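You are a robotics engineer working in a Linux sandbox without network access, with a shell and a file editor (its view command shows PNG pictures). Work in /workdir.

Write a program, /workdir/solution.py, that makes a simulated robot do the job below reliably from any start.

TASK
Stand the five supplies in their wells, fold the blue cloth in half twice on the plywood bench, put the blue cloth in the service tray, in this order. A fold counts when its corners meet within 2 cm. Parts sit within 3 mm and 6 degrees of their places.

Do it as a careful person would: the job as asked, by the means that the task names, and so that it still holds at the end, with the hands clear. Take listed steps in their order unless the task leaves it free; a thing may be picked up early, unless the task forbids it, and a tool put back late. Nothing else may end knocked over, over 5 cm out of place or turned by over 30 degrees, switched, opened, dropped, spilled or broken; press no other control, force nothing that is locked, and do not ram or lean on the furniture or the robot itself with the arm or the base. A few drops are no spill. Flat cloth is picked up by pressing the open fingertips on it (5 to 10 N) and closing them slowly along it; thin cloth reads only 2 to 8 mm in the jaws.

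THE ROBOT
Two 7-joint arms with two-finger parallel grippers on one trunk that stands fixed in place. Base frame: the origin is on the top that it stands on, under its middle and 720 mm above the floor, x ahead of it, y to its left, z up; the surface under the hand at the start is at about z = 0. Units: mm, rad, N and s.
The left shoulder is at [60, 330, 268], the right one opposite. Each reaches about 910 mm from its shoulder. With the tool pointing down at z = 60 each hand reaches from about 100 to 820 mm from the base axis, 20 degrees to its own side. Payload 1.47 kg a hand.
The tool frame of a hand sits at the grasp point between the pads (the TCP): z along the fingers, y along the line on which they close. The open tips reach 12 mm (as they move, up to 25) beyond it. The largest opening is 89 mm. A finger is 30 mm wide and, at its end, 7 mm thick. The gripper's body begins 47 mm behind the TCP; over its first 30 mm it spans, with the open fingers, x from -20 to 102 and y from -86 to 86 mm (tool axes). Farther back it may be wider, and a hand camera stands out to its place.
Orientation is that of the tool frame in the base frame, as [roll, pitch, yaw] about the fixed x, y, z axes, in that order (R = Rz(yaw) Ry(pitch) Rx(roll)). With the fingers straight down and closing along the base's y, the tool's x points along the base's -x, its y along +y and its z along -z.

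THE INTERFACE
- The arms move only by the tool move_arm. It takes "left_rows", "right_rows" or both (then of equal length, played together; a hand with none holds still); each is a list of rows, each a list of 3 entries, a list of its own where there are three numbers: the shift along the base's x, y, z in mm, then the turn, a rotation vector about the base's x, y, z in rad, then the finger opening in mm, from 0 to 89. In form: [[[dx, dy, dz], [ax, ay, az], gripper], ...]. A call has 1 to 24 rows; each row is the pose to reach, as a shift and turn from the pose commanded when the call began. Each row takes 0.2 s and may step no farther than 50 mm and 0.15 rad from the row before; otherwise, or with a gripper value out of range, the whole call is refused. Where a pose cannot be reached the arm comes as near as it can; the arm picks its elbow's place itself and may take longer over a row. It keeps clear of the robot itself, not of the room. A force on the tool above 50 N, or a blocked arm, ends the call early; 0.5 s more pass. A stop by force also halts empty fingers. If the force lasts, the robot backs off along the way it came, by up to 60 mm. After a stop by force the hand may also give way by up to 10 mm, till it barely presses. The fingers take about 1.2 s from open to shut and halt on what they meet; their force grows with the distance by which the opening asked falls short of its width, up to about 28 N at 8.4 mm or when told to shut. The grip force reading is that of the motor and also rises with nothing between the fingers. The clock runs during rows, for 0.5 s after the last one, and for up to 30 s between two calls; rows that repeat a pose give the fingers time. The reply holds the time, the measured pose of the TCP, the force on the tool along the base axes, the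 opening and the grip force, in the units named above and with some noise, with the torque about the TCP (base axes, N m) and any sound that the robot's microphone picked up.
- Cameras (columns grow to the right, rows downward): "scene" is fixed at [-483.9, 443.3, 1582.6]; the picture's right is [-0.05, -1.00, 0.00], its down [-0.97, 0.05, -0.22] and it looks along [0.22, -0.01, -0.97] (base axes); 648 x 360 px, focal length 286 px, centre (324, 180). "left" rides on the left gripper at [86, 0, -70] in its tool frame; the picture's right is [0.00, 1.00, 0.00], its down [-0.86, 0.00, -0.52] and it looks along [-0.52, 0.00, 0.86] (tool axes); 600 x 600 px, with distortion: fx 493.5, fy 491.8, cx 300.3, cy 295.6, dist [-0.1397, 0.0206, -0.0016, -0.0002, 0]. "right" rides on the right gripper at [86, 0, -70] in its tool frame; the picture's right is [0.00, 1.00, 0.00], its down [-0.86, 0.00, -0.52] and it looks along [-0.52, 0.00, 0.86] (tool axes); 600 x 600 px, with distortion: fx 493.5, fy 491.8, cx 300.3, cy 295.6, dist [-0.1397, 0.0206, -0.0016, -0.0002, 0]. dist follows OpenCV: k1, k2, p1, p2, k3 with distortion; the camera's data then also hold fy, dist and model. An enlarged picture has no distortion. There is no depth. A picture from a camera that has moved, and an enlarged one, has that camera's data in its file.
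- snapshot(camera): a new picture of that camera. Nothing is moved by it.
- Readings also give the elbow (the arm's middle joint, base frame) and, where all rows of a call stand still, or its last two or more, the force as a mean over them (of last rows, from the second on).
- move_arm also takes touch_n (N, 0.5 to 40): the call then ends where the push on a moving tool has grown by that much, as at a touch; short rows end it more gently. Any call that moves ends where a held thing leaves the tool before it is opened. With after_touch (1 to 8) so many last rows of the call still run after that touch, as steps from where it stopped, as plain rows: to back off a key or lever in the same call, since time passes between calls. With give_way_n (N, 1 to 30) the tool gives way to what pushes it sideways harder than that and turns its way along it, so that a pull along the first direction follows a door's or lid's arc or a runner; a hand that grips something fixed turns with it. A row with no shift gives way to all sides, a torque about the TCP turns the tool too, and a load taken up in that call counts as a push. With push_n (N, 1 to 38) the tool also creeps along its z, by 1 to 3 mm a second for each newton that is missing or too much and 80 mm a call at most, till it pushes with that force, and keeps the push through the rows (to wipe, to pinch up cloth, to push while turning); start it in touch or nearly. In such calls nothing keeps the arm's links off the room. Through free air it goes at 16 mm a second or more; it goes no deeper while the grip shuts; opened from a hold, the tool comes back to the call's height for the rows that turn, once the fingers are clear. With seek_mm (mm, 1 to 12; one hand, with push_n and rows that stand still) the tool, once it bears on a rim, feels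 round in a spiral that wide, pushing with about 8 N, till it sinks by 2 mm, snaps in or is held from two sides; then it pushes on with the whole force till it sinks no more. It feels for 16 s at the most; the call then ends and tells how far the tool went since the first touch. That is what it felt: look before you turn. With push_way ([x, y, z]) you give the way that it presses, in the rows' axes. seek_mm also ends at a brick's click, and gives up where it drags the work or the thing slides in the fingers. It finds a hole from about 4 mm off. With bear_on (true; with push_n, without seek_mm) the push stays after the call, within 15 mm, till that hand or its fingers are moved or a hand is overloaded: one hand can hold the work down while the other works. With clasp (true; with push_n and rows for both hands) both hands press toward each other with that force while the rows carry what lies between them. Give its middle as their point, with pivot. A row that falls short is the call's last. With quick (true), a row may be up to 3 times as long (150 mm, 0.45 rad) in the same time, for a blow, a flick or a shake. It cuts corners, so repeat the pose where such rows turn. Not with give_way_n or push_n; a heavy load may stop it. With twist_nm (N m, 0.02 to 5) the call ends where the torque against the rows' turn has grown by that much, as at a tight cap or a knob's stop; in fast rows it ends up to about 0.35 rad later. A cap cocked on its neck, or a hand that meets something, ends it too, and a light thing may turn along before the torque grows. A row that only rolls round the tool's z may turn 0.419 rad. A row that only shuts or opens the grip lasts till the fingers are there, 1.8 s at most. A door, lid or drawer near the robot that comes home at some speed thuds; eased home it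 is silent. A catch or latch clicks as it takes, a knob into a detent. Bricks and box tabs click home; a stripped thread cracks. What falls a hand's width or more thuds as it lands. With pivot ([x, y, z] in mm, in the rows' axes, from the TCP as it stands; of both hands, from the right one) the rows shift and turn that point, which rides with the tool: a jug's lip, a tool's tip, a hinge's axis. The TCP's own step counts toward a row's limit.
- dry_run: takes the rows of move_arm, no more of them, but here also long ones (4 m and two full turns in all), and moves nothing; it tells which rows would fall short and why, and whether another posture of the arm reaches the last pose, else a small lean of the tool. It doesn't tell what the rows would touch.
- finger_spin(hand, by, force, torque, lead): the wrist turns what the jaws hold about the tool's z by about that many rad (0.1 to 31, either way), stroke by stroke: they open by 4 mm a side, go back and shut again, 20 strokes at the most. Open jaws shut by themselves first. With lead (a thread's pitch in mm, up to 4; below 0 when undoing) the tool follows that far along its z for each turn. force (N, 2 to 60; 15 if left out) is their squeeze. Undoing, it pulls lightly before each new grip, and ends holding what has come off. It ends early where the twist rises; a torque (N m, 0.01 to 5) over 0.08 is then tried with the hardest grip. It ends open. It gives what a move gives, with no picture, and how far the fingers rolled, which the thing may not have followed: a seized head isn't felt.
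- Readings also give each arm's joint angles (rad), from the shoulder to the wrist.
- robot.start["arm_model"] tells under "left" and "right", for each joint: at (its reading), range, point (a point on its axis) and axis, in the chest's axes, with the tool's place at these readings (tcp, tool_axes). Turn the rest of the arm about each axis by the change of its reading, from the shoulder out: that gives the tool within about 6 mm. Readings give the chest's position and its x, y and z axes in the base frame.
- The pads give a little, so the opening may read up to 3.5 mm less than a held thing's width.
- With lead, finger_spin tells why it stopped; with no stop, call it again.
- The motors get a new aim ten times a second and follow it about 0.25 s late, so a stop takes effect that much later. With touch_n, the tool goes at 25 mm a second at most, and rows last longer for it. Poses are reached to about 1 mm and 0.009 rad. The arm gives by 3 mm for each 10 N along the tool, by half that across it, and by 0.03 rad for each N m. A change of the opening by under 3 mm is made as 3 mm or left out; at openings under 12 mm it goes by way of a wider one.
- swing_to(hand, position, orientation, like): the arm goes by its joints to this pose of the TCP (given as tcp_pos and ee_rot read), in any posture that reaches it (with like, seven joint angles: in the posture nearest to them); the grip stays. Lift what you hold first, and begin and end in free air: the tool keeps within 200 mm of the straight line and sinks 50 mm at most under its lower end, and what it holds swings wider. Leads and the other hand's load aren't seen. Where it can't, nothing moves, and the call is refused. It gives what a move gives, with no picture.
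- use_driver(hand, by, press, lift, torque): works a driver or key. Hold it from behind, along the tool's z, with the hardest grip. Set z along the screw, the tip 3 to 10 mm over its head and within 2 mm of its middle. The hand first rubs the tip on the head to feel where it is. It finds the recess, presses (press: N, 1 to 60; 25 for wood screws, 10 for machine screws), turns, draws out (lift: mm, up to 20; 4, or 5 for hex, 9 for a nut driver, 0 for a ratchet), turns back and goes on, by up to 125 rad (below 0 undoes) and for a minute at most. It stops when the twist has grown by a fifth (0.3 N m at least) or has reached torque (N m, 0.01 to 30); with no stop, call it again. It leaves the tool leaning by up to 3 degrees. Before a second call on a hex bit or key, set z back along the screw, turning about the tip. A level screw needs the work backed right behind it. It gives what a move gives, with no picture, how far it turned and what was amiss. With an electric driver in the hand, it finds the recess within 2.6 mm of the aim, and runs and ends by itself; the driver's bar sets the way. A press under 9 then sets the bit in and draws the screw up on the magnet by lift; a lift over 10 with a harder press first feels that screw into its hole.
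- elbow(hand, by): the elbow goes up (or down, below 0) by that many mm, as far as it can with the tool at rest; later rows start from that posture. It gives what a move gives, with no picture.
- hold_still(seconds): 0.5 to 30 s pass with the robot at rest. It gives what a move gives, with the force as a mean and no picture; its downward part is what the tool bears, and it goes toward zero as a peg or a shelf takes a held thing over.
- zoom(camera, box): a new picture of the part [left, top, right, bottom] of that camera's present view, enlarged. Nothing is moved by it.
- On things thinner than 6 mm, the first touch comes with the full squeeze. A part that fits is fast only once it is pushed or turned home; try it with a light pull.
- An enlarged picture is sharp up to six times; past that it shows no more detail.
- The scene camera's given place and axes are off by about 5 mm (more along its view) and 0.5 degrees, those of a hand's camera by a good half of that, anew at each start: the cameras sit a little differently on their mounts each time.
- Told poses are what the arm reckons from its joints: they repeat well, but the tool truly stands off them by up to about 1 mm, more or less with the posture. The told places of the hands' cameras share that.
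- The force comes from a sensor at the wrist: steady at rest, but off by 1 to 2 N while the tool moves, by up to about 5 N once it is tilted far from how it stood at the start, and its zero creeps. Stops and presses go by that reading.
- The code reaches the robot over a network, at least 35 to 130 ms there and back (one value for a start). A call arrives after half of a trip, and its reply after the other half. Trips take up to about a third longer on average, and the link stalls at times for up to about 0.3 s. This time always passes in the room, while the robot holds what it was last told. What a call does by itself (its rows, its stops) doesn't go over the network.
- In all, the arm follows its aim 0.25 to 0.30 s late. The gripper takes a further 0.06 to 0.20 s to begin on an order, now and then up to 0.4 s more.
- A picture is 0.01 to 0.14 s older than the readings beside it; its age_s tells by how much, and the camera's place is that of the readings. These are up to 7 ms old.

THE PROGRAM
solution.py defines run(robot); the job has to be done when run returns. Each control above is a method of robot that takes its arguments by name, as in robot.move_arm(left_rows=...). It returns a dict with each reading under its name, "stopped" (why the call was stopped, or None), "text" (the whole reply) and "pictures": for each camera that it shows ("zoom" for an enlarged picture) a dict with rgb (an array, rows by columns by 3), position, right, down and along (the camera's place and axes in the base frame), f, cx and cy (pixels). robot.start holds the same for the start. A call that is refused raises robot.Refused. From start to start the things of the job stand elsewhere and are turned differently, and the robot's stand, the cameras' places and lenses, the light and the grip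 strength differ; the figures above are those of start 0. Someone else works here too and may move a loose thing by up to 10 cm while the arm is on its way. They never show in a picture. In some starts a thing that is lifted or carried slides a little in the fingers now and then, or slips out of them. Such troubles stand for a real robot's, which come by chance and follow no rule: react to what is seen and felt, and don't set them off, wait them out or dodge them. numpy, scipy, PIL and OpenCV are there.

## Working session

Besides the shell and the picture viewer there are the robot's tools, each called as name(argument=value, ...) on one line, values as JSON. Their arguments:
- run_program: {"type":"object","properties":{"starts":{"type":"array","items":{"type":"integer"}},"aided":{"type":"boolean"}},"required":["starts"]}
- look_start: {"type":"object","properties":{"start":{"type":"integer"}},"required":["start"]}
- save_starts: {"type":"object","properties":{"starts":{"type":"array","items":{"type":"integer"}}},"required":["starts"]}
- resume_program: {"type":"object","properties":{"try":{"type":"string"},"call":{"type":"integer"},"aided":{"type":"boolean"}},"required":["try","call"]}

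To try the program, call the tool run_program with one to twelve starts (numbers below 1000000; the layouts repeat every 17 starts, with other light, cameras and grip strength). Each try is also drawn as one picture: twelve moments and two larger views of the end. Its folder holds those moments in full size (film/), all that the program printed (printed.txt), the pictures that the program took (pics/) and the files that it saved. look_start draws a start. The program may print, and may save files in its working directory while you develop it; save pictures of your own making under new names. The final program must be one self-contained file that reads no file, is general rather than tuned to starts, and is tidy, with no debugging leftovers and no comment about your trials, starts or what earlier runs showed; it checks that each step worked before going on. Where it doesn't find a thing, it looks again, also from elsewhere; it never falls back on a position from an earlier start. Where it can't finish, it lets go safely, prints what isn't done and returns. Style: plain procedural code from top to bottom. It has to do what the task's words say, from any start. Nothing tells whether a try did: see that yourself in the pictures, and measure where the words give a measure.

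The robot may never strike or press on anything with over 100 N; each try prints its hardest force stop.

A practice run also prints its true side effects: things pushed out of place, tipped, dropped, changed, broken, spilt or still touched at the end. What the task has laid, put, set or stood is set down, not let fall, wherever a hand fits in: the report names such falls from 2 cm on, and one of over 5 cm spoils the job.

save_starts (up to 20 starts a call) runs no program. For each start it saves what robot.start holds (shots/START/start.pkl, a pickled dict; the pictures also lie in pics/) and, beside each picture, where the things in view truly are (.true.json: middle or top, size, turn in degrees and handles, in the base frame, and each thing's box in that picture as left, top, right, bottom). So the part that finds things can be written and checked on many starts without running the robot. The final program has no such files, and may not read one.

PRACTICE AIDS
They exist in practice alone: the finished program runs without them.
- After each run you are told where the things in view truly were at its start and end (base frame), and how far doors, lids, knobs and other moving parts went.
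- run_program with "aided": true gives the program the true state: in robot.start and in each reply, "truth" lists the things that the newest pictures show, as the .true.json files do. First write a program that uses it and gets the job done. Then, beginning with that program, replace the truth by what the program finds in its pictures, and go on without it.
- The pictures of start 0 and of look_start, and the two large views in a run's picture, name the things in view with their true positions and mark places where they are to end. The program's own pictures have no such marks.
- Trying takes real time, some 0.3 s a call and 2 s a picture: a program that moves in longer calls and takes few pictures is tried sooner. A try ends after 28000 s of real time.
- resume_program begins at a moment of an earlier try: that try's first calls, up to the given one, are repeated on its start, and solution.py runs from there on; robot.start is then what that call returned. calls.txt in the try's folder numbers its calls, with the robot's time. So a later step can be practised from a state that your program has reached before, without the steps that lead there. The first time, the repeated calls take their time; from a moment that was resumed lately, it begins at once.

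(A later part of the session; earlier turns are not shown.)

run_program(starts=[0,1,2,4,5,8], aided=true)

```text
start 0: the program ran to its end; ended at 191 s after 105 calls; force stops 0; side effects: none; picture: runs/030_start0/film.png
truly, at the start (base frame, mm): contact spray can middle [162.0, -55.0, 62.0], turned 104.0 degrees; flux bottle middle [249.0, 13.0, 47.0], turned -58.0 degrees; solder tube middle [131.0, 18.0, 47.0], turned -116.0 degrees; paste jar middle [175.0, 136.0, 36.0], turned -151.0 degrees; blue cloth middle [616.0, -557.0, 20.0], its own corners [[680.0, -662.0, 4.0], [686.0, -559.0, 2.0], [576.0, -476.0, 1.0], [577.0, -641.0, 5.0]], 24% lying open; plywood bench top [134.0, -219.0, 0.0], turned 135.0 degrees; service tray top [370.0, -153.0, 4.0], turned 135.0 degrees; service tray middle [346.0, -177.0, 15.0], turned 135.0 degrees; supplies mat middle [203.0, 25.0, 6.0], turned 136.0 degrees
truly, at the end (base frame, mm): contact spray can middle [328.0, -332.0, 54.0], turned 140.0 degrees; flux bottle middle [292.0, -295.0, 39.0], turned -45.0 degrees; solder tube middle [262.0, -264.0, 39.0], turned -80.0 degrees; glue tube middle [234.0, -236.0, 34.0], turned 161.0 degrees; paste jar middle [197.0, -199.0, 28.0], turned -140.0 degrees; blue cloth middle [616.0, -557.0, 20.0], its own corners [[680.0, -662.0, 4.0], [686.0, -559.0, 2.0], [576.0, -476.0, 1.0], [577.0, -641.0, 5.0]], 24% lying open; plywood bench top [134.0, -219.0, 0.0], turned 135.0 degrees; service tray top [371.0, -153.0, 4.0], turned 135.0 degrees; service tray middle [346.0, -177.0, 15.0], turned 135.0 degrees; supplies mat middle [203.0, 25.0, 6.0], turned 136.0 degrees
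left [] 173
  ret = _var(a, axis=axis, dtype=dtype, out=out, ddof=ddof,
  arrmean = um.true_divide(arrmean, div, out=arrmean,
  ret = ret.dtype.type(ret / rcount)

start 1: the program ran to its end; ended at 561 s after 359 calls; force stops 0; side effects: none; picture: runs/030_start1/film.png
truly, at the start (base frame, mm): contact spray can middle [99.0, 173.0, 62.0], turned 23.0 degrees; flux bottle middle [139.0, 110.0, 47.0], turned 151.0 degrees; glue tube middle [10.0, 170.0, 10.0], turned 43.0 degrees; paste jar middle [194.0, 144.0, 36.0], turned -33.0 degrees; blue cloth middle [483.0, -496.0, 21.0], its own corners [[532.0, -598.0, 8.0], [554.0, -506.0, 1.0], [461.0, -427.0, 1.0], [420.0, -587.0, 9.0]], 22% lying open; plywood bench top [64.0, -148.0, 0.0], turned 135.0 degrees; service tray top [300.0, -82.0, 4.0], turned 135.0 degrees; service tray middle [276.0, -106.0, 15.0], turned 135.0 degrees; supplies mat middle [134.0, 106.0, 6.0], turned 135.0 degrees
truly, at the end (base frame, mm): contact spray can middle [195.0, -66.0, 23.0], turned -63.0 degrees; flux bottle middle [223.0, -225.0, 39.0], turned -142.0 degrees; solder tube middle [190.0, -194.0, 39.0], turned -66.0 degrees; glue tube middle [163.0, -166.0, 34.0], turned 46.0 degrees; paste jar middle [126.0, -129.0, 28.0], turned -11.0 degrees; blue cloth middle [483.0, -496.0, 21.0], its own corners [[532.0, -598.0, 8.0], [554.0, -506.0, 1.0], [461.0, -427.0, 1.0], [420.0, -587.0, 9.0]], 22% lying open; plywood bench top [64.0, -148.0, 0.0], turned 135.0 degrees; service tray top [300.0, -82.0, 4.0], turned 135.0 degrees; service tray middle [276.0, -106.0, 15.0], turned 135.0 degrees; supplies mat middle [134.0, 106.0, 6.0], turned 135.0 degrees
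left ['contact spray can'] 544

start 2: the program ran to its end; ended at 607 s after 378 calls; force stops 0; side effects: none; picture: runs/030_start2/film.png
truly, at the start (base frame, mm): contact spray can middle [147.0, -28.0, 62.0], turned -109.0 degrees; flux bottle middle [65.0, 171.0, 16.0], turned 45.0 degrees; solder tube middle [249.0, 184.0, 12.0], turned -36.0 degrees; glue tube middle [120.0, 214.0, 10.0], turned 40.0 degrees; paste jar middle [124.0, 49.0, 36.0], turned 52.0 degrees; blue cloth middle [532.0, -486.0, 24.0], its own corners [[607.0, -559.0, 3.0], [600.0, -480.0, 1.0], [505.0, -403.0, 2.0], [486.0, -577.0, 1.0]], 19% lying open; plywood bench top [99.0, -184.0, 0.0], turned 135.0 degrees; service tray top [335.0, -117.0, 4.0], turned 135.0 degrees; service tray middle [311.0, -141.0, 15.0], turned 135.0 degrees; supplies mat middle [170.0, 71.0, 6.0], turned 135.0 degrees
truly, at the end (base frame, mm): contact spray can middle [308.0, -300.0, 54.0], turned -70.0 degrees; flux bottle middle [271.0, -267.0, 39.0], turned -12.0 degrees; solder tube middle [239.0, -237.0, 39.0], turned 6.0 degrees; glue tube middle [235.0, -77.0, 14.0], turned -42.0 degrees; paste jar middle [171.0, -175.0, 28.0], turned 91.0 degrees; blue cloth middle [532.0, -486.0, 24.0], its own corners [[607.0, -559.0, 3.0], [600.0, -480.0, 1.0], [505.0, -403.0, 2.0], [486.0, -577.0, 1.0]], 19% lying open; plywood bench top [99.0, -184.0, 0.0], turned 135.0 degrees; service tray top [342.0, -121.0, 4.0], turned 138.0 degrees; service tray middle [319.0, -146.0, 15.0], turned 138.0 degrees; supplies mat middle [170.0, 71.0, 6.0], turned 135.0 degrees
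left ['glue tube'] 590

start 4: the program ran to its end; ended at 301 s after 185 calls; force stops 0; side effects: none; picture: runs/030_start4/film.png
truly, at the start (base frame, mm): contact spray can middle [235.0, 30.0, 62.0], turned 41.0 degrees; flux bottle middle [128.0, -6.0, 47.0], turned 164.0 degrees; solder tube middle [314.0, 61.0, 47.0], turned -116.0 degrees; glue tube middle [131.0, -85.0, 10.0], turned 129.0 degrees; blue cloth middle [640.0, -556.0, 21.0], its own corners [[640.0, -674.0, 1.0], [713.0, -604.0, 1.0], [637.0, -485.0, 1.0], [590.0, -624.0, 6.0]], 21% lying open; plywood bench top [134.0, -219.0, 0.0], turned 135.0 degrees; service tray top [370.0, -153.0, 4.0], turned 135.0 degrees; service tray middle [346.0, -177.0, 15.0], turned 135.0 degrees; supplies mat middle [176.0, 69.0, 6.0], turned 131.0 degrees
truly, at the end (base frame, mm): contact spray can middle [328.0, -331.0, 54.0], turned 67.0 degrees; flux bottle middle [293.0, -295.0, 39.0], turned -160.0 degrees; solder tube middle [261.0, -265.0, 39.0], turned -116.0 degrees; glue tube middle [233.0, -236.0, 34.0], turned -91.0 degrees; paste jar middle [197.0, -199.0, 28.0], turned 162.0 degrees; blue cloth middle [640.0, -556.0, 21.0], its own corners [[640.0, -674.0, 1.0], [713.0, -604.0, 1.0], [637.0, -485.0, 1.0], [590.0, -624.0, 6.0]], 21% lying open; plywood bench top [134.0, -219.0, 0.0], turned 135.0 degrees; service tray top [371.0, -153.0, 4.0], turned 135.0 degrees; service tray middle [346.0, -177.0, 15.0], turned 135.0 degrees; supplies mat middle [176.0, 69.0, 6.0], turned 131.0 degrees
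left [] 282

start 5: the program ran to its end; ended at 259 s after 156 calls; force stops 0; side effects: none; picture: runs/030_start5/film.png
truly, at the start (base frame, mm): contact spray can middle [87.0, -57.0, 19.0], turned 140.0 degrees; flux bottle middle [132.0, 176.0, 47.0], turned 153.0 degrees; paste jar middle [249.0, 142.0, 36.0], turned -78.0 degrees; blue cloth middle [589.0, -484.0, 22.0], its own corners [[658.0, -576.0, 10.0], [662.0, -492.0, 1.0], [576.0, -359.0, 2.0], [535.0, -576.0, 1.0]], 23% lying open; plywood bench top [99.0, -184.0, 0.0], turned 135.0 degrees; service tray top [335.0, -117.0, 4.0], turned 135.0 degrees; service tray middle [311.0, -141.0, 15.0], turned 135.0 degrees; supplies mat middle [183.0, 85.0, 6.0], turned 141.0 degrees
truly, at the end (base frame, mm): contact spray can middle [293.0, -295.0, 54.0], turned 46.0 degrees; flux bottle middle [257.0, -260.0, 39.0], turned -169.0 degrees; solder tube middle [226.0, -228.0, 39.0], turned 34.0 degrees; glue tube middle [198.0, -201.0, 34.0], turned -18.0 degrees; paste jar middle [161.0, -164.0, 28.0], turned -78.0 degrees; blue cloth middle [589.0, -484.0, 22.0], its own corners [[658.0, -576.0, 10.0], [662.0, -492.0, 1.0], [576.0, -359.0, 2.0], [535.0, -576.0, 1.0]], 23% lying open; plywood bench top [99.0, -184.0, 0.0], turned 135.0 degrees; service tray top [335.0, -117.0, 4.0], turned 135.0 degrees; service tray middle [311.0, -141.0, 15.0], turned 135.0 degrees; supplies mat middle [183.0, 85.0, 6.0], turned 141.0 degrees
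left [] 241

start 8: the program ran to its end; ended at 459 s after 371 calls; force stops 0; side effects: none; picture: runs/030_start8/film.png
truly, at the start (base frame, mm): contact spray can middle [76.0, 152.0, 19.0], turned -132.0 degrees; flux bottle middle [118.0, 45.0, 47.0], turned 135.0 degrees; solder tube middle [151.0, -103.0, 12.0], turned 139.0 degrees; glue tube middle [312.0, 3.0, 42.0], turned -110.0 degrees; paste jar middle [273.0, 175.0, 22.0], turned -47.0 degrees; blue cloth middle [590.0, -598.0, 21.0], its own corners [[658.0, -687.0, 8.0], [667.0, -590.0, 1.0], [561.0, -501.0, 1.0], [540.0, -690.0, 1.0]], 20% lying open; plywood bench top [134.0, -219.0, 0.0], turned 135.0 degrees; service tray top [370.0, -153.0, 4.0], turned 135.0 degrees; service tray middle [346.0, -177.0, 15.0], turned 135.0 degrees; supplies mat middle [205.0, 35.0, 6.0], turned 135.0 degrees
truly, at the end (base frame, mm): contact spray can middle [385.0, -260.0, 23.0], turned -62.0 degrees; flux bottle middle [292.0, -296.0, 39.0], turned 171.0 degrees; solder tube middle [389.0, -219.0, 16.0], turned 124.0 degrees; glue tube middle [233.0, -236.0, 34.0], turned -98.0 degrees; paste jar middle [200.0, -203.0, 38.0], turned -77.0 degrees; blue cloth middle [590.0, -598.0, 21.0], its own corners [[658.0, -687.0, 8.0], [667.0, -590.0, 1.0], [561.0, -501.0, 1.0], [540.0, -690.0, 1.0]], 20% lying open; plywood bench top [134.0, -219.0, 0.0], turned 135.0 degrees; service tray top [370.0, -153.0, 4.0], turned 135.0 degrees; service tray middle [346.0, -177.0, 15.0], turned 135.0 degrees; supplies mat middle [205.0, 35.0, 6.0], turned 135.0 degrees
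left ['contact spray can', 'solder tube', 'paste jar'] 443
```

```bash
cd /workdir && cut -c1-230 runs/030_start0/log.txt | head -150
```

```text
   4.4 swing l [208.6 -18.9 455.7] l[ 26. -18.] y146 F[-0.4 -0.3 -0.3] w88.9 q[1.6, -0.6, -0.1, 2.1, -0.5, 1.3, 0.9]
   row score 1.3035519
   8.5 swing r [ 720.  -230.4  330.5] l[0. 0.] y180 F[-0.2 -0.2  0.2] w88.9 q[-0.8, -0.1, -0.1, 1.9, -0.0, 1.4, -0.1]
  12.4 swing l [369.2  67.  139.7] l[  6. -45.] y101 F[-0.2  0.5  0. ] w88.9 q[0.4, 0.5, 0.7, 1.9, 0.7, 0.7, -1.8]
  17.6 swing l [375.3  24.5 162.6] l[0. 5.] y270 F[-0.1  0.1 -0.3] w88.9 q[1.3, 0.6, -0.2, 1.4, 0.0, 1.2, 2.0]
  19.1 swing l [375.2  76.4 154. ] l[  0. -14.] y270 F[-0.9 -0.1  0.3] w88.9 q[0.9, 0.5, 0.2, 1.7, 0.2, 0.9, 1.7]
   row score 1.3005387
   row score 1.3171093
   row score 1.3243383
   row score 1.2453754
   camera 19 [-1.1, 0.7, 4.7] [-0.12, 0.12, 0.14] [372.08, -1.54, -0.1] 0.14
  22.2 swing l [123.5 339.4 335.9] l[-0. -4.] y266 F[ 0.1 -0.1 -0.1] w88.9 q[-0.4, -0.7, 0.7, 2.2, 0.5, 1.6, 0.8]
  25.6 swing l [188.1 159.9 427.7] l[17.  0.] y180 F[ 0.   0.  -0.2] w88.9 q[1.7, -0.5, -0.4, 2.0, -0.3, 1.4, 0.6]
  28.0 swing l [413.9 160.8 334. ] l[-3. -1.] y193 F[-0.1 -0.1  0.1] w88.9 q[1.0, 0.6, -0.0, 0.8, 0.0, 1.7, 0.4]
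   found contact spray can [153.5  77.2  12.    nan] 0.64 (array([153.5,  75.5,  62. ]), 0)
   found flux bottle [168.7 185.7  12.    nan] 0.71 (array([167. , 185.1,  47. ]), 0)
   found solder tube [ 80.  106.5  12.    nan] 0.69 (array([ 80. , 105.3,  47. ]), 0)
   found glue tube [117.3 225.8  12.    nan] 0.69 (array([116.8, 225.5,  42. ]), 0)
   found paste jar [ 28.2 220.8  12.    nan] 0.68 (array([ 27.7, 219.9,  36. ]), 0)
==  contact spray can [153.5  77.2  12.    nan]
  34.6 swing l [153.9  77.2 209.6] l[-0.  0.] y150 F[-0.3  0.   0. ] w88.9 q[0.1, -0.5, 1.1, 2.3, 0.5, 1.2, -0.4]
   dry [152.1  78.2 103.4] [  6.  -5. 144.] every row is in reach
  36.0  l [140.4  86.4 202.4] l[ 7. -5.] y144 F[-0.2 -0.1  0. ] w55.9 q[0.3, -0.6, 0.9, 2.5, 0.6, 1.0, -0.6]
   close contact spray can [153.5  77.2  12.    nan] 0.55 (array([153.5,  75.5,  62. ]), 0)
  37.3  l [146.2  82.1 151.6] l[ 6. -5.] y144 F[-0.3 -0.1  0. ] w55.9 q[0.2, -0.5, 1.1, 2.5, 0.7, 0.8, -0.6]
  40.1  l [152.4  78.1 103.4] l[ 7. -5.] y144 F[-0.  -0.1  0. ] w55.9 q[0.0, -0.4, 1.3, 2.6, 0.7, 0.6, -0.6]
  41.6  l [152.5  77.9 103.6] l[ 7. -5.] y144 F[ 0.1 -0.2  0.1] w37.6 q[0.0, -0.4, 1.3, 2.6, 0.7, 0.6, -0.6]
  45.4  l [466.5  63.6 144.8] l[ 8. -0.] y180 F[-0.1 -0.1 -0.7] w37.6 q[-1.5, -1.0, 2.2, 1.2, 0.8, 1.2, -0.0]
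  46.9  l [465.1  -2.1 131. ] l[8. 0.] y180 F[-0.1 -0.2 -0.8] w37.6 q[-1.5, -1.1, 2.2, 1.0, 0.8, 1.2, 0.1]
  51.1  l [465.3  -2.1  95.6] l[8. 0.] y180 F[-0.1  0.   0.4] w37.6 q[-1.5, -1.1, 2.2, 1.1, 0.8, 1.2, 0.1]
    >> stopped in row 16 (left hand): the force on the tool changed by as much as was asked; the commanded pose now lies on the row's line, as far along as the tool got
   gap 0.2
  52.4  l [465.3  -2.1  95.5] l[8. 0.] y180 F[-0.  -0.1  0.1] w53.6 q[-1.5, -1.1, 2.2, 1.1, 0.8, 1.2, 0.1]
  53.8  l [458.1  -1.6 194.3] l[8. 0.] y180 F[-0.4 -0.2 -0.5] w53.6 q[-1.5, -1.0, 2.1, 1.0, 0.8, 1.4, 0.1]
  57.8 swing l [371.8  33.5 207.1] l[-0.  9.] y270 F[-0.1 -0.4  0. ] w53.6 q[1.3, 0.6, -0.0, 1.3, -0.1, 1.3, 2.1]
  59.1  l [372.   34.1 208.1] l[-0.  9.] y270 F[-0.1 -0.1  0.1] w88.9 q[1.3, 0.6, -0.0, 1.3, -0.1, 1.3, 2.1]
   row score 1.2501962
   wells [1, 2, 3, 4] [-0.03, -0.31, -0.03]
   close contact spray can [466.5  -2.    4.    nan] 0.59 (array([466.7,  -3.2,  54. ]), 0)
==  flux bottle [168.7 185.7  12.    nan]
  63.4 swing l [168.4 186.1 209.8] l[ 0. -0.] y166 F[-0.2 -0.1  0. ] w88.9 q[-0.2, -0.8, 1.1, 2.4, 0.7, 1.3, -0.6]
   dry [168.7 185.7  73.5] [  0.  -0. 168.] every row is in reach
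  64.7  l [169.1 185.6 174.3] l[-0.  0.] y168 F[-0.1  0.1 -0.1] w49.8 q[-0.3, -0.8, 1.2, 2.4, 0.7, 1.2, -0.6]
   close flux bottle [167.9 185.7  12.    nan] 0.64 (array([167. , 185.1,  47. ]), 0)
  66.0  l [167.8 185.6 121. ] l[0. 0.] y168 F[-0.4  0.1 -0.1] w49.8 q[-0.3, -0.7, 1.3, 2.5, 0.8, 1.0, -0.6]
  68.8  l [167.4 186.   73.6] l[-0. -0.] y168 F[0.  0.  0.1] w49.8 q[-0.5, -0.7, 1.5, 2.5, 0.9, 0.9, -0.6]
  70.3  l [168.2 185.1  73.5] l[ 0. -0.] y168 F[-0.1  0.4  0.2] w31.9 q[-0.5, -0.7, 1.5, 2.5, 0.9, 0.9, -0.6]
  74.1  l [415.6  63.8 116.4] l[ 0. -0.] y180 F[ 0.   0.1 -0.3] w31.9 q[-1.4, -1.0, 2.0, 1.3, 0.9, 1.3, -0.1]
  75.6  l [415.9  -1.7 100.5] l[ 0. -0.] y180 F[ 0.   0.  -0.6] w31.9 q[-1.4, -1.1, 2.1, 1.2, 0.9, 1.4, 0.0]
  79.6  l [416.1  -2.2  65.4] l[ 0. -0.] y180 F[-0.5  0.1  0.9] w31.9 q[-1.4, -1.2, 2.1, 1.2, 1.0, 1.3, 0.0]
    >> stopped in row 16 (left hand): the force on the tool changed by as much as was asked; the commanded pose now lies on the row's line, as far along as the tool got
   gap -0.2
  80.9  l [416.1  -2.2  65.3] l[ 0. -0.] y180 F[-0.1 -0.1  0.2] w47.5 q[-1.4, -1.2, 2.1, 1.2, 1.0, 1.3, 0.0]
  82.3  l [415.7  -1.8 165.8] l[ 0. -0.] y180 F[-0.1 -0.2 -0.2] w47.5 q[-1.4, -1.0, 2.0, 1.1, 0.9, 1.5, 0.1]
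  86.9 swing l [372.   34.4 207.3] l[0. 9.] y270 F[-0.3 -0.1 -0.2] w47.5 q[1.3, 0.6, -0.0, 1.3, -0.1, 1.3, 2.0]
  88.3  l [371.8  32.9 208.7] l[-0.  9.] y270 F[-0.1 -0.2 -0.2] w88.5 q[1.3, 0.6, -0.0, 1.3, -0.1, 1.3, 2.1]
   row score 1.1305666
   wells [2, 3, 4] [-0.34, 0.3, 0.0]
   close flux bottle [415.4  -2.1   4.    nan] 0.67 (array([415.1,  -2.4,  39. ]), 0)
==  solder tube [ 80.  106.5  12.    nan]
  92.8 swing l [ 80.  107.  209.7] l[-0.  0.] y148 F[-0.1  0.   0. ] w88.5 q[-0.0, -1.2, 1.0, 2.5, 0.9, 1.6, -0.8]
   dry [ 80.  106.5  73.5] [  0.  -0. 144.] every row is in reach
  94.2  l [ 79.8 106.1 174.1] l[-0. -0.] y144 F[-0.2  0.1  0. ] w42.2 q[-0.0, -1.2, 1.1, 2.5, 1.0, 1.5, -0.9]
   close solder tube [ 80.4 106.1  12.    nan] 0.64 (array([ 80. , 105.3,  47. ]), 0)
  95.4  l [ 81.  106.3 121.2] l[-0.  0.] y144 F[-0.2  0.4  0. ] w42.2 q[-0.0, -1.2, 1.2, 2.6, 1.1, 1.4, -0.9]
  98.3  l [ 80.3 105.9  73.3] l[ 0. -0.] y144 F[-0.4 -0.1 -0.2] w42.2 q[-0.0, -1.2, 1.4, 2.7, 1.2, 1.3, -0.9]
  99.7  l [ 80.2 105.9  73.2] l[ 0. -0.] y144 F[-0.4  0.   0. ] w23.6 q[-0.0, -1.2, 1.4, 2.7, 1.2, 1.3, -0.9]
 104.8  l [372.3  62.4 115.8] l[0. 0.] y180 F[ 0.1  0.1 -0.3] w23.6 q[0.7, 0.6, 0.5, 1.6, -0.4, 1.0, 0.6]
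 106.3  l [372.8  -1.3 100.4] l[-0.  0.] y180 F[-0.1  0.  -0.5] w23.6 q[0.9, 0.7, 0.5, 1.5, -0.4, 1.1, 0.7]
 110.4  l [373.1  -1.3  64.8] l[0. 0.] y180 F[-0.2  0.2  0.6] w23.6 q[0.9, 0.8, 0.5, 1.5, -0.4, 1.0, 0.7]
    >> stopped in row 16 (left hand): the force on the tool changed by as much as was asked; the commanded pose now lies on the row's line, as far along as the tool got
   gap -0.5
 111.7  l [373.1  -1.3  64.7] l[0. 0.] y180 F[-0.1  0.2 -0.1] w39.5 q[0.9, 0.8, 0.5, 1.5, -0.4, 1.0, 0.7]
 113.1  l [372.7  -1.3 164.6] l[0. 0.] y180 F[-0.2 -0.1 -0.2] w39.5 q[0.9, 0.7, 0.5, 1.4, -0.3, 1.2, 0.6]
 115.5 swing l [371.5  34.  207.4] l[0. 8.] y270 F[-0.1  0.1 -0.3] w39.5 q[1.3, 0.6, -0.0, 1.3, -0.1, 1.3, 2.1]
 116.9  l [372.   33.9 208.5] l[-0.  9.] y270 F[ 0.1 -0.  -0.2] w88.9 q[1.3, 0.6, -0.0, 1.3, -0.1, 1.3, 2.0]
   row score 0.98082846
   wells [3, 4] [0.12, -0.14, -0.02]
   close solder tube [372.7  -1.3   4.    nan] 0.69 (array([371.9,  -1.7,  39. ]), 0)
==  glue tube [117.3 225.8  12.    nan]
 120.2 swing l [117.2 225.1 209.6] l[-0. -0.] y171 F[-0.1  0.4 -0.5] w88.9 q[2.3, -1.2, -1.0, 2.5, -0.9, 1.6, 0.8]
   dry [117.3 225.8  63.5] [  0.  -0. 168.] every row is in reach
 122.1  l [116.6 226.4 163.8] l[0. 0.] y168 F[-0.1  0.   0. ] w38.0 q[2.3, -1.2, -1.1, 2.6, -1.0, 1.5, 0.8]
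   close glue tube [116.5 224.6  12.    nan] 0.65 (array([116.8, 225.5,  42. ]), 0)
 123.3  l [117.5 224.8 111.6] l[-0. -0.] y168 F[-0.2 -0.1 -0.1] w38.0 q[2.3, -1.2, -1.3, 2.6, -1.1, 1.4, 0.8]
 126.2  l [116.5 224.4  63.2] l[-0.  0.] y168 F[-0.3  0.1 -0.1] w38.0 q[2.3, -1.2, -1.4, 2.7, -1.3, 1.3, 0.9]
 127.7  l [116.4 224.5  63.2] l[-0.  0.] y168 F[-0.3  0.1  0. ] w20.1 q[2.3, -1.2, -1.4, 2.7, -1.3, 1.3, 0.9]
 132.6  l [332.   63.5 105.7] l[0. 0.] y180 F[-0.1  0.1 -0.2] w20.1 q[1.7, 0.5, -0.7, 1.8, 0.4, 0.9, 0.1]
 134.0  l [331.8  -2.   91.1] l[0. 0.] y180 F[-0.1  0.1 -0.5] w20.1 q[1.8, 0.7, -0.6, 1.7, 0.4, 1.0, 0.2]
 138.1  l [332.1  -2.   55.2] l[0. 0.] y180 F[-0.6  0.1  0.6] w20.1 q[1.8, 0.7, -0.6, 1.7, 0.5, 0.9, 0.2]
    >> stopped in row 16 (left hand): the force on the tool changed by as much as was asked; the commanded pose now lies on the row's line, as far along as the tool got
   gap 0.0
 139.4  l [332.1  -1.9  55.1] l[0. 0.] y180 F[-0.2  0.1 -0.1] w35.7 q[1.8, 0.7, -0.6, 1.7, 0.5, 0.9, 0.2]
 140.8  l [331.1  -3.2 155. ] l[-0. -0.] y180 F[-0.1 -0.1 -0.5] w35.7 q[1.8, 0.6, -0.6, 1.6, 0.4, 1.1, 0.3]
 143.7 swing l [372.   33.8 207.9] l[0. 9.] y270 F[-0.1  0.1 -0.5] w35.7 q[1.3, 0.6, -0.1, 1.3, -0.1, 1.3, 2.1]
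 145.1  l [371.5  33.4 207.5] l[0. 9.] y270 F[ 0.1  0.1 -0.2] w88.5 q[1.3, 0.6, -0.1, 1.3, -0.1, 1.3, 2.0]
   row score 0.8620407
   wells [4] False
   close glue tube [331.9  -1.6   4.    nan] 0.69 (array([332.3,  -1.7,  34. ]), 0)
==  paste jar [ 28.2 220.8  12.    nan]
 148.6 swing l [ 32.3 219.9 209.5] l[0. 0.] y166 F[-0.1  0.2 -0.3] w88.5 q[2.2, -1.4, -0.8, 2.7, -0.8, 1.7, 0.9]
   dry [ 28.2 220.8  58.7] [  0.  -0. 168.] every row is in reach
 150.0  l [ 28.2 220.5 159.1] l[-0.  0.] y168 F[ 0.1  0.1 -0.2] w61.6 q[2.1, -1.4, -0.9, 2.8, -0.9, 1.6, 0.9]
   close paste jar [ 27.8 220.   12.    nan] 0.68 (array([ 27.7, 219.9,  36. ]), 0)
 151.3  l [ 27.5 220.  107. ] l[-0. -0.] y168 F[-0.4  0.2  0.1] w61.6 q[2.1, -1.4, -1.1, 2.9, -1.1, 1.5, 0.9]
 154.2  l [ 28.2 220.4  58.5] l[ 0. -0.] y168 F[-0.1  0.2 -0.1] w61.6 q[2.1, -1.4, -1.3, 3.0, -1.3, 1.4, 0.9]
 155.6  l [ 28.2 220.2  58.7] l[ 0. -0.] y168 F[-0.2 -0.5  0.6] w44.1 q[2.1, -1.4, -1.3, 3.0, -1.3, 1.4, 0.9]
 160.3  l [280.6  64.1  99.3] l[0. 0.] y180 F[-0.1  0.  -1.1] w44.1 q[2.0, 0.5, -0.9, 2.0, 0.5, 0.9, 0.1]
 161.7  l [281.4  -0.2  87.2] l[0. 0.] y180 F[-0.1  0.2 -0.9] w44.1 q[2.0, 0.6, -0.8, 1.9, 0.5, 0.9, 0.2]
 166.0  l [281.3  -0.8  50.5] l[-0. -0.] y180 F[-0.2 -0.6  0.4] w44.1 q[2.0, 0.6, -0.8, 1.9, 0.6, 0.8, 0.1]
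    >> stopped in row 16 (left hand): the force on the tool changed by as much as was asked; the commanded pose now lies on the row's line, as far along as the tool got
   gap -0.0
 167.2  l [280.8   0.1  50.9] l[-0. -0.] y180 F[0.3 0.3 1. ] w60.0 q[2.0, 0.6, -0.8, 1.9, 0.6, 0.8, 0.1]
 168.2  l [280.4  -0.   84.4] l[-0. -0.] y180 F[-0.1  0.  -0.2] w59.7 q[2.0, 0.6, -0.8, 1.9, 0.5, 0.9, 0.2]
    >> left hand out of reach, approached as far as the arm can: row 2 (row 2: the arm would meet the other arm; short by 11.0 mm and 0.0 rad)
 171.2 swing l [372.2  33.8 207.3] l[-0.  8.] y270 F[-0.1 -0.1 -0.2] w59.7 q[1.3, 0.6, -0.1, 1.3, -0.1, 1.3, 2.0]
 172.6  l [371.9  33.6 208.4] l[-0.  9.] y270 F[-0.1  0.  -0.3] w88.9 q[1.3, 0.6, -0.1, 1.3, -0.1, 1.3, 2.0]
   row score 0.6919915
   wells [] False
   close paste jar [279.8  -1.1   4.    nan] 0.67 (array([280. ,  -1.6,  28. ]), 0)
 177.0 swing l [199.6 380.1 329.5] l[20. -0.] y180 F[-0.1  0.   0. ] w88.9 q[-0.4, -0.7, 0.7, 2.3, 0.7, 1.2, -0.8]
 178.4  l [199.8 379.8 330.5] l[20. -0.] y180 F[-0.1  0.  -0.3] w39.5 q[-0.4, -0.7, 0.7, 2.3, 0.7, 1.2, -0.8]
 180.2 swing r [526.3 178.3 388.5] l[-14.   0.] y251 F[-0.4 -0.8  1. ] w88.9 q[-0.3, 0.0, 0.4, 1.5, 0.2, 1.7, -0.3]
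 183.5 swing r [483.6  51.7 179.2] l[-54.  -9.] y338 F[-0.2 -0.5  0.7] w88.9 q[0.3, 0.3, -0.6, 2.0, 0.4, 1.9, -2.4]
 188.5 swing r [485.5 155.2 225.5] l[ -1. -38.] y180 F[-0.1 -0.9  0.6] w88.9 q[0.3, 0.3, 0.1, 1.7, -0.2, 1.8, 1.2]
 190.9 swing r [387.4  99.8 174.2] l[  4. -51.] y118 F[-0.1 -0.7  0.4] w88.9 q[0.6, 0.3, -0.1, 2.0, -0.2, 1.8, 2.5]
   row score 0.72554564
   row score 0.5896339
   row score 0.54112965
   row score 0.618049
   camera 0 [0.0, 0.0, 0.0] [0.0, 0.0, 0.0] [371.83, -1.7, -0.15] nan
```

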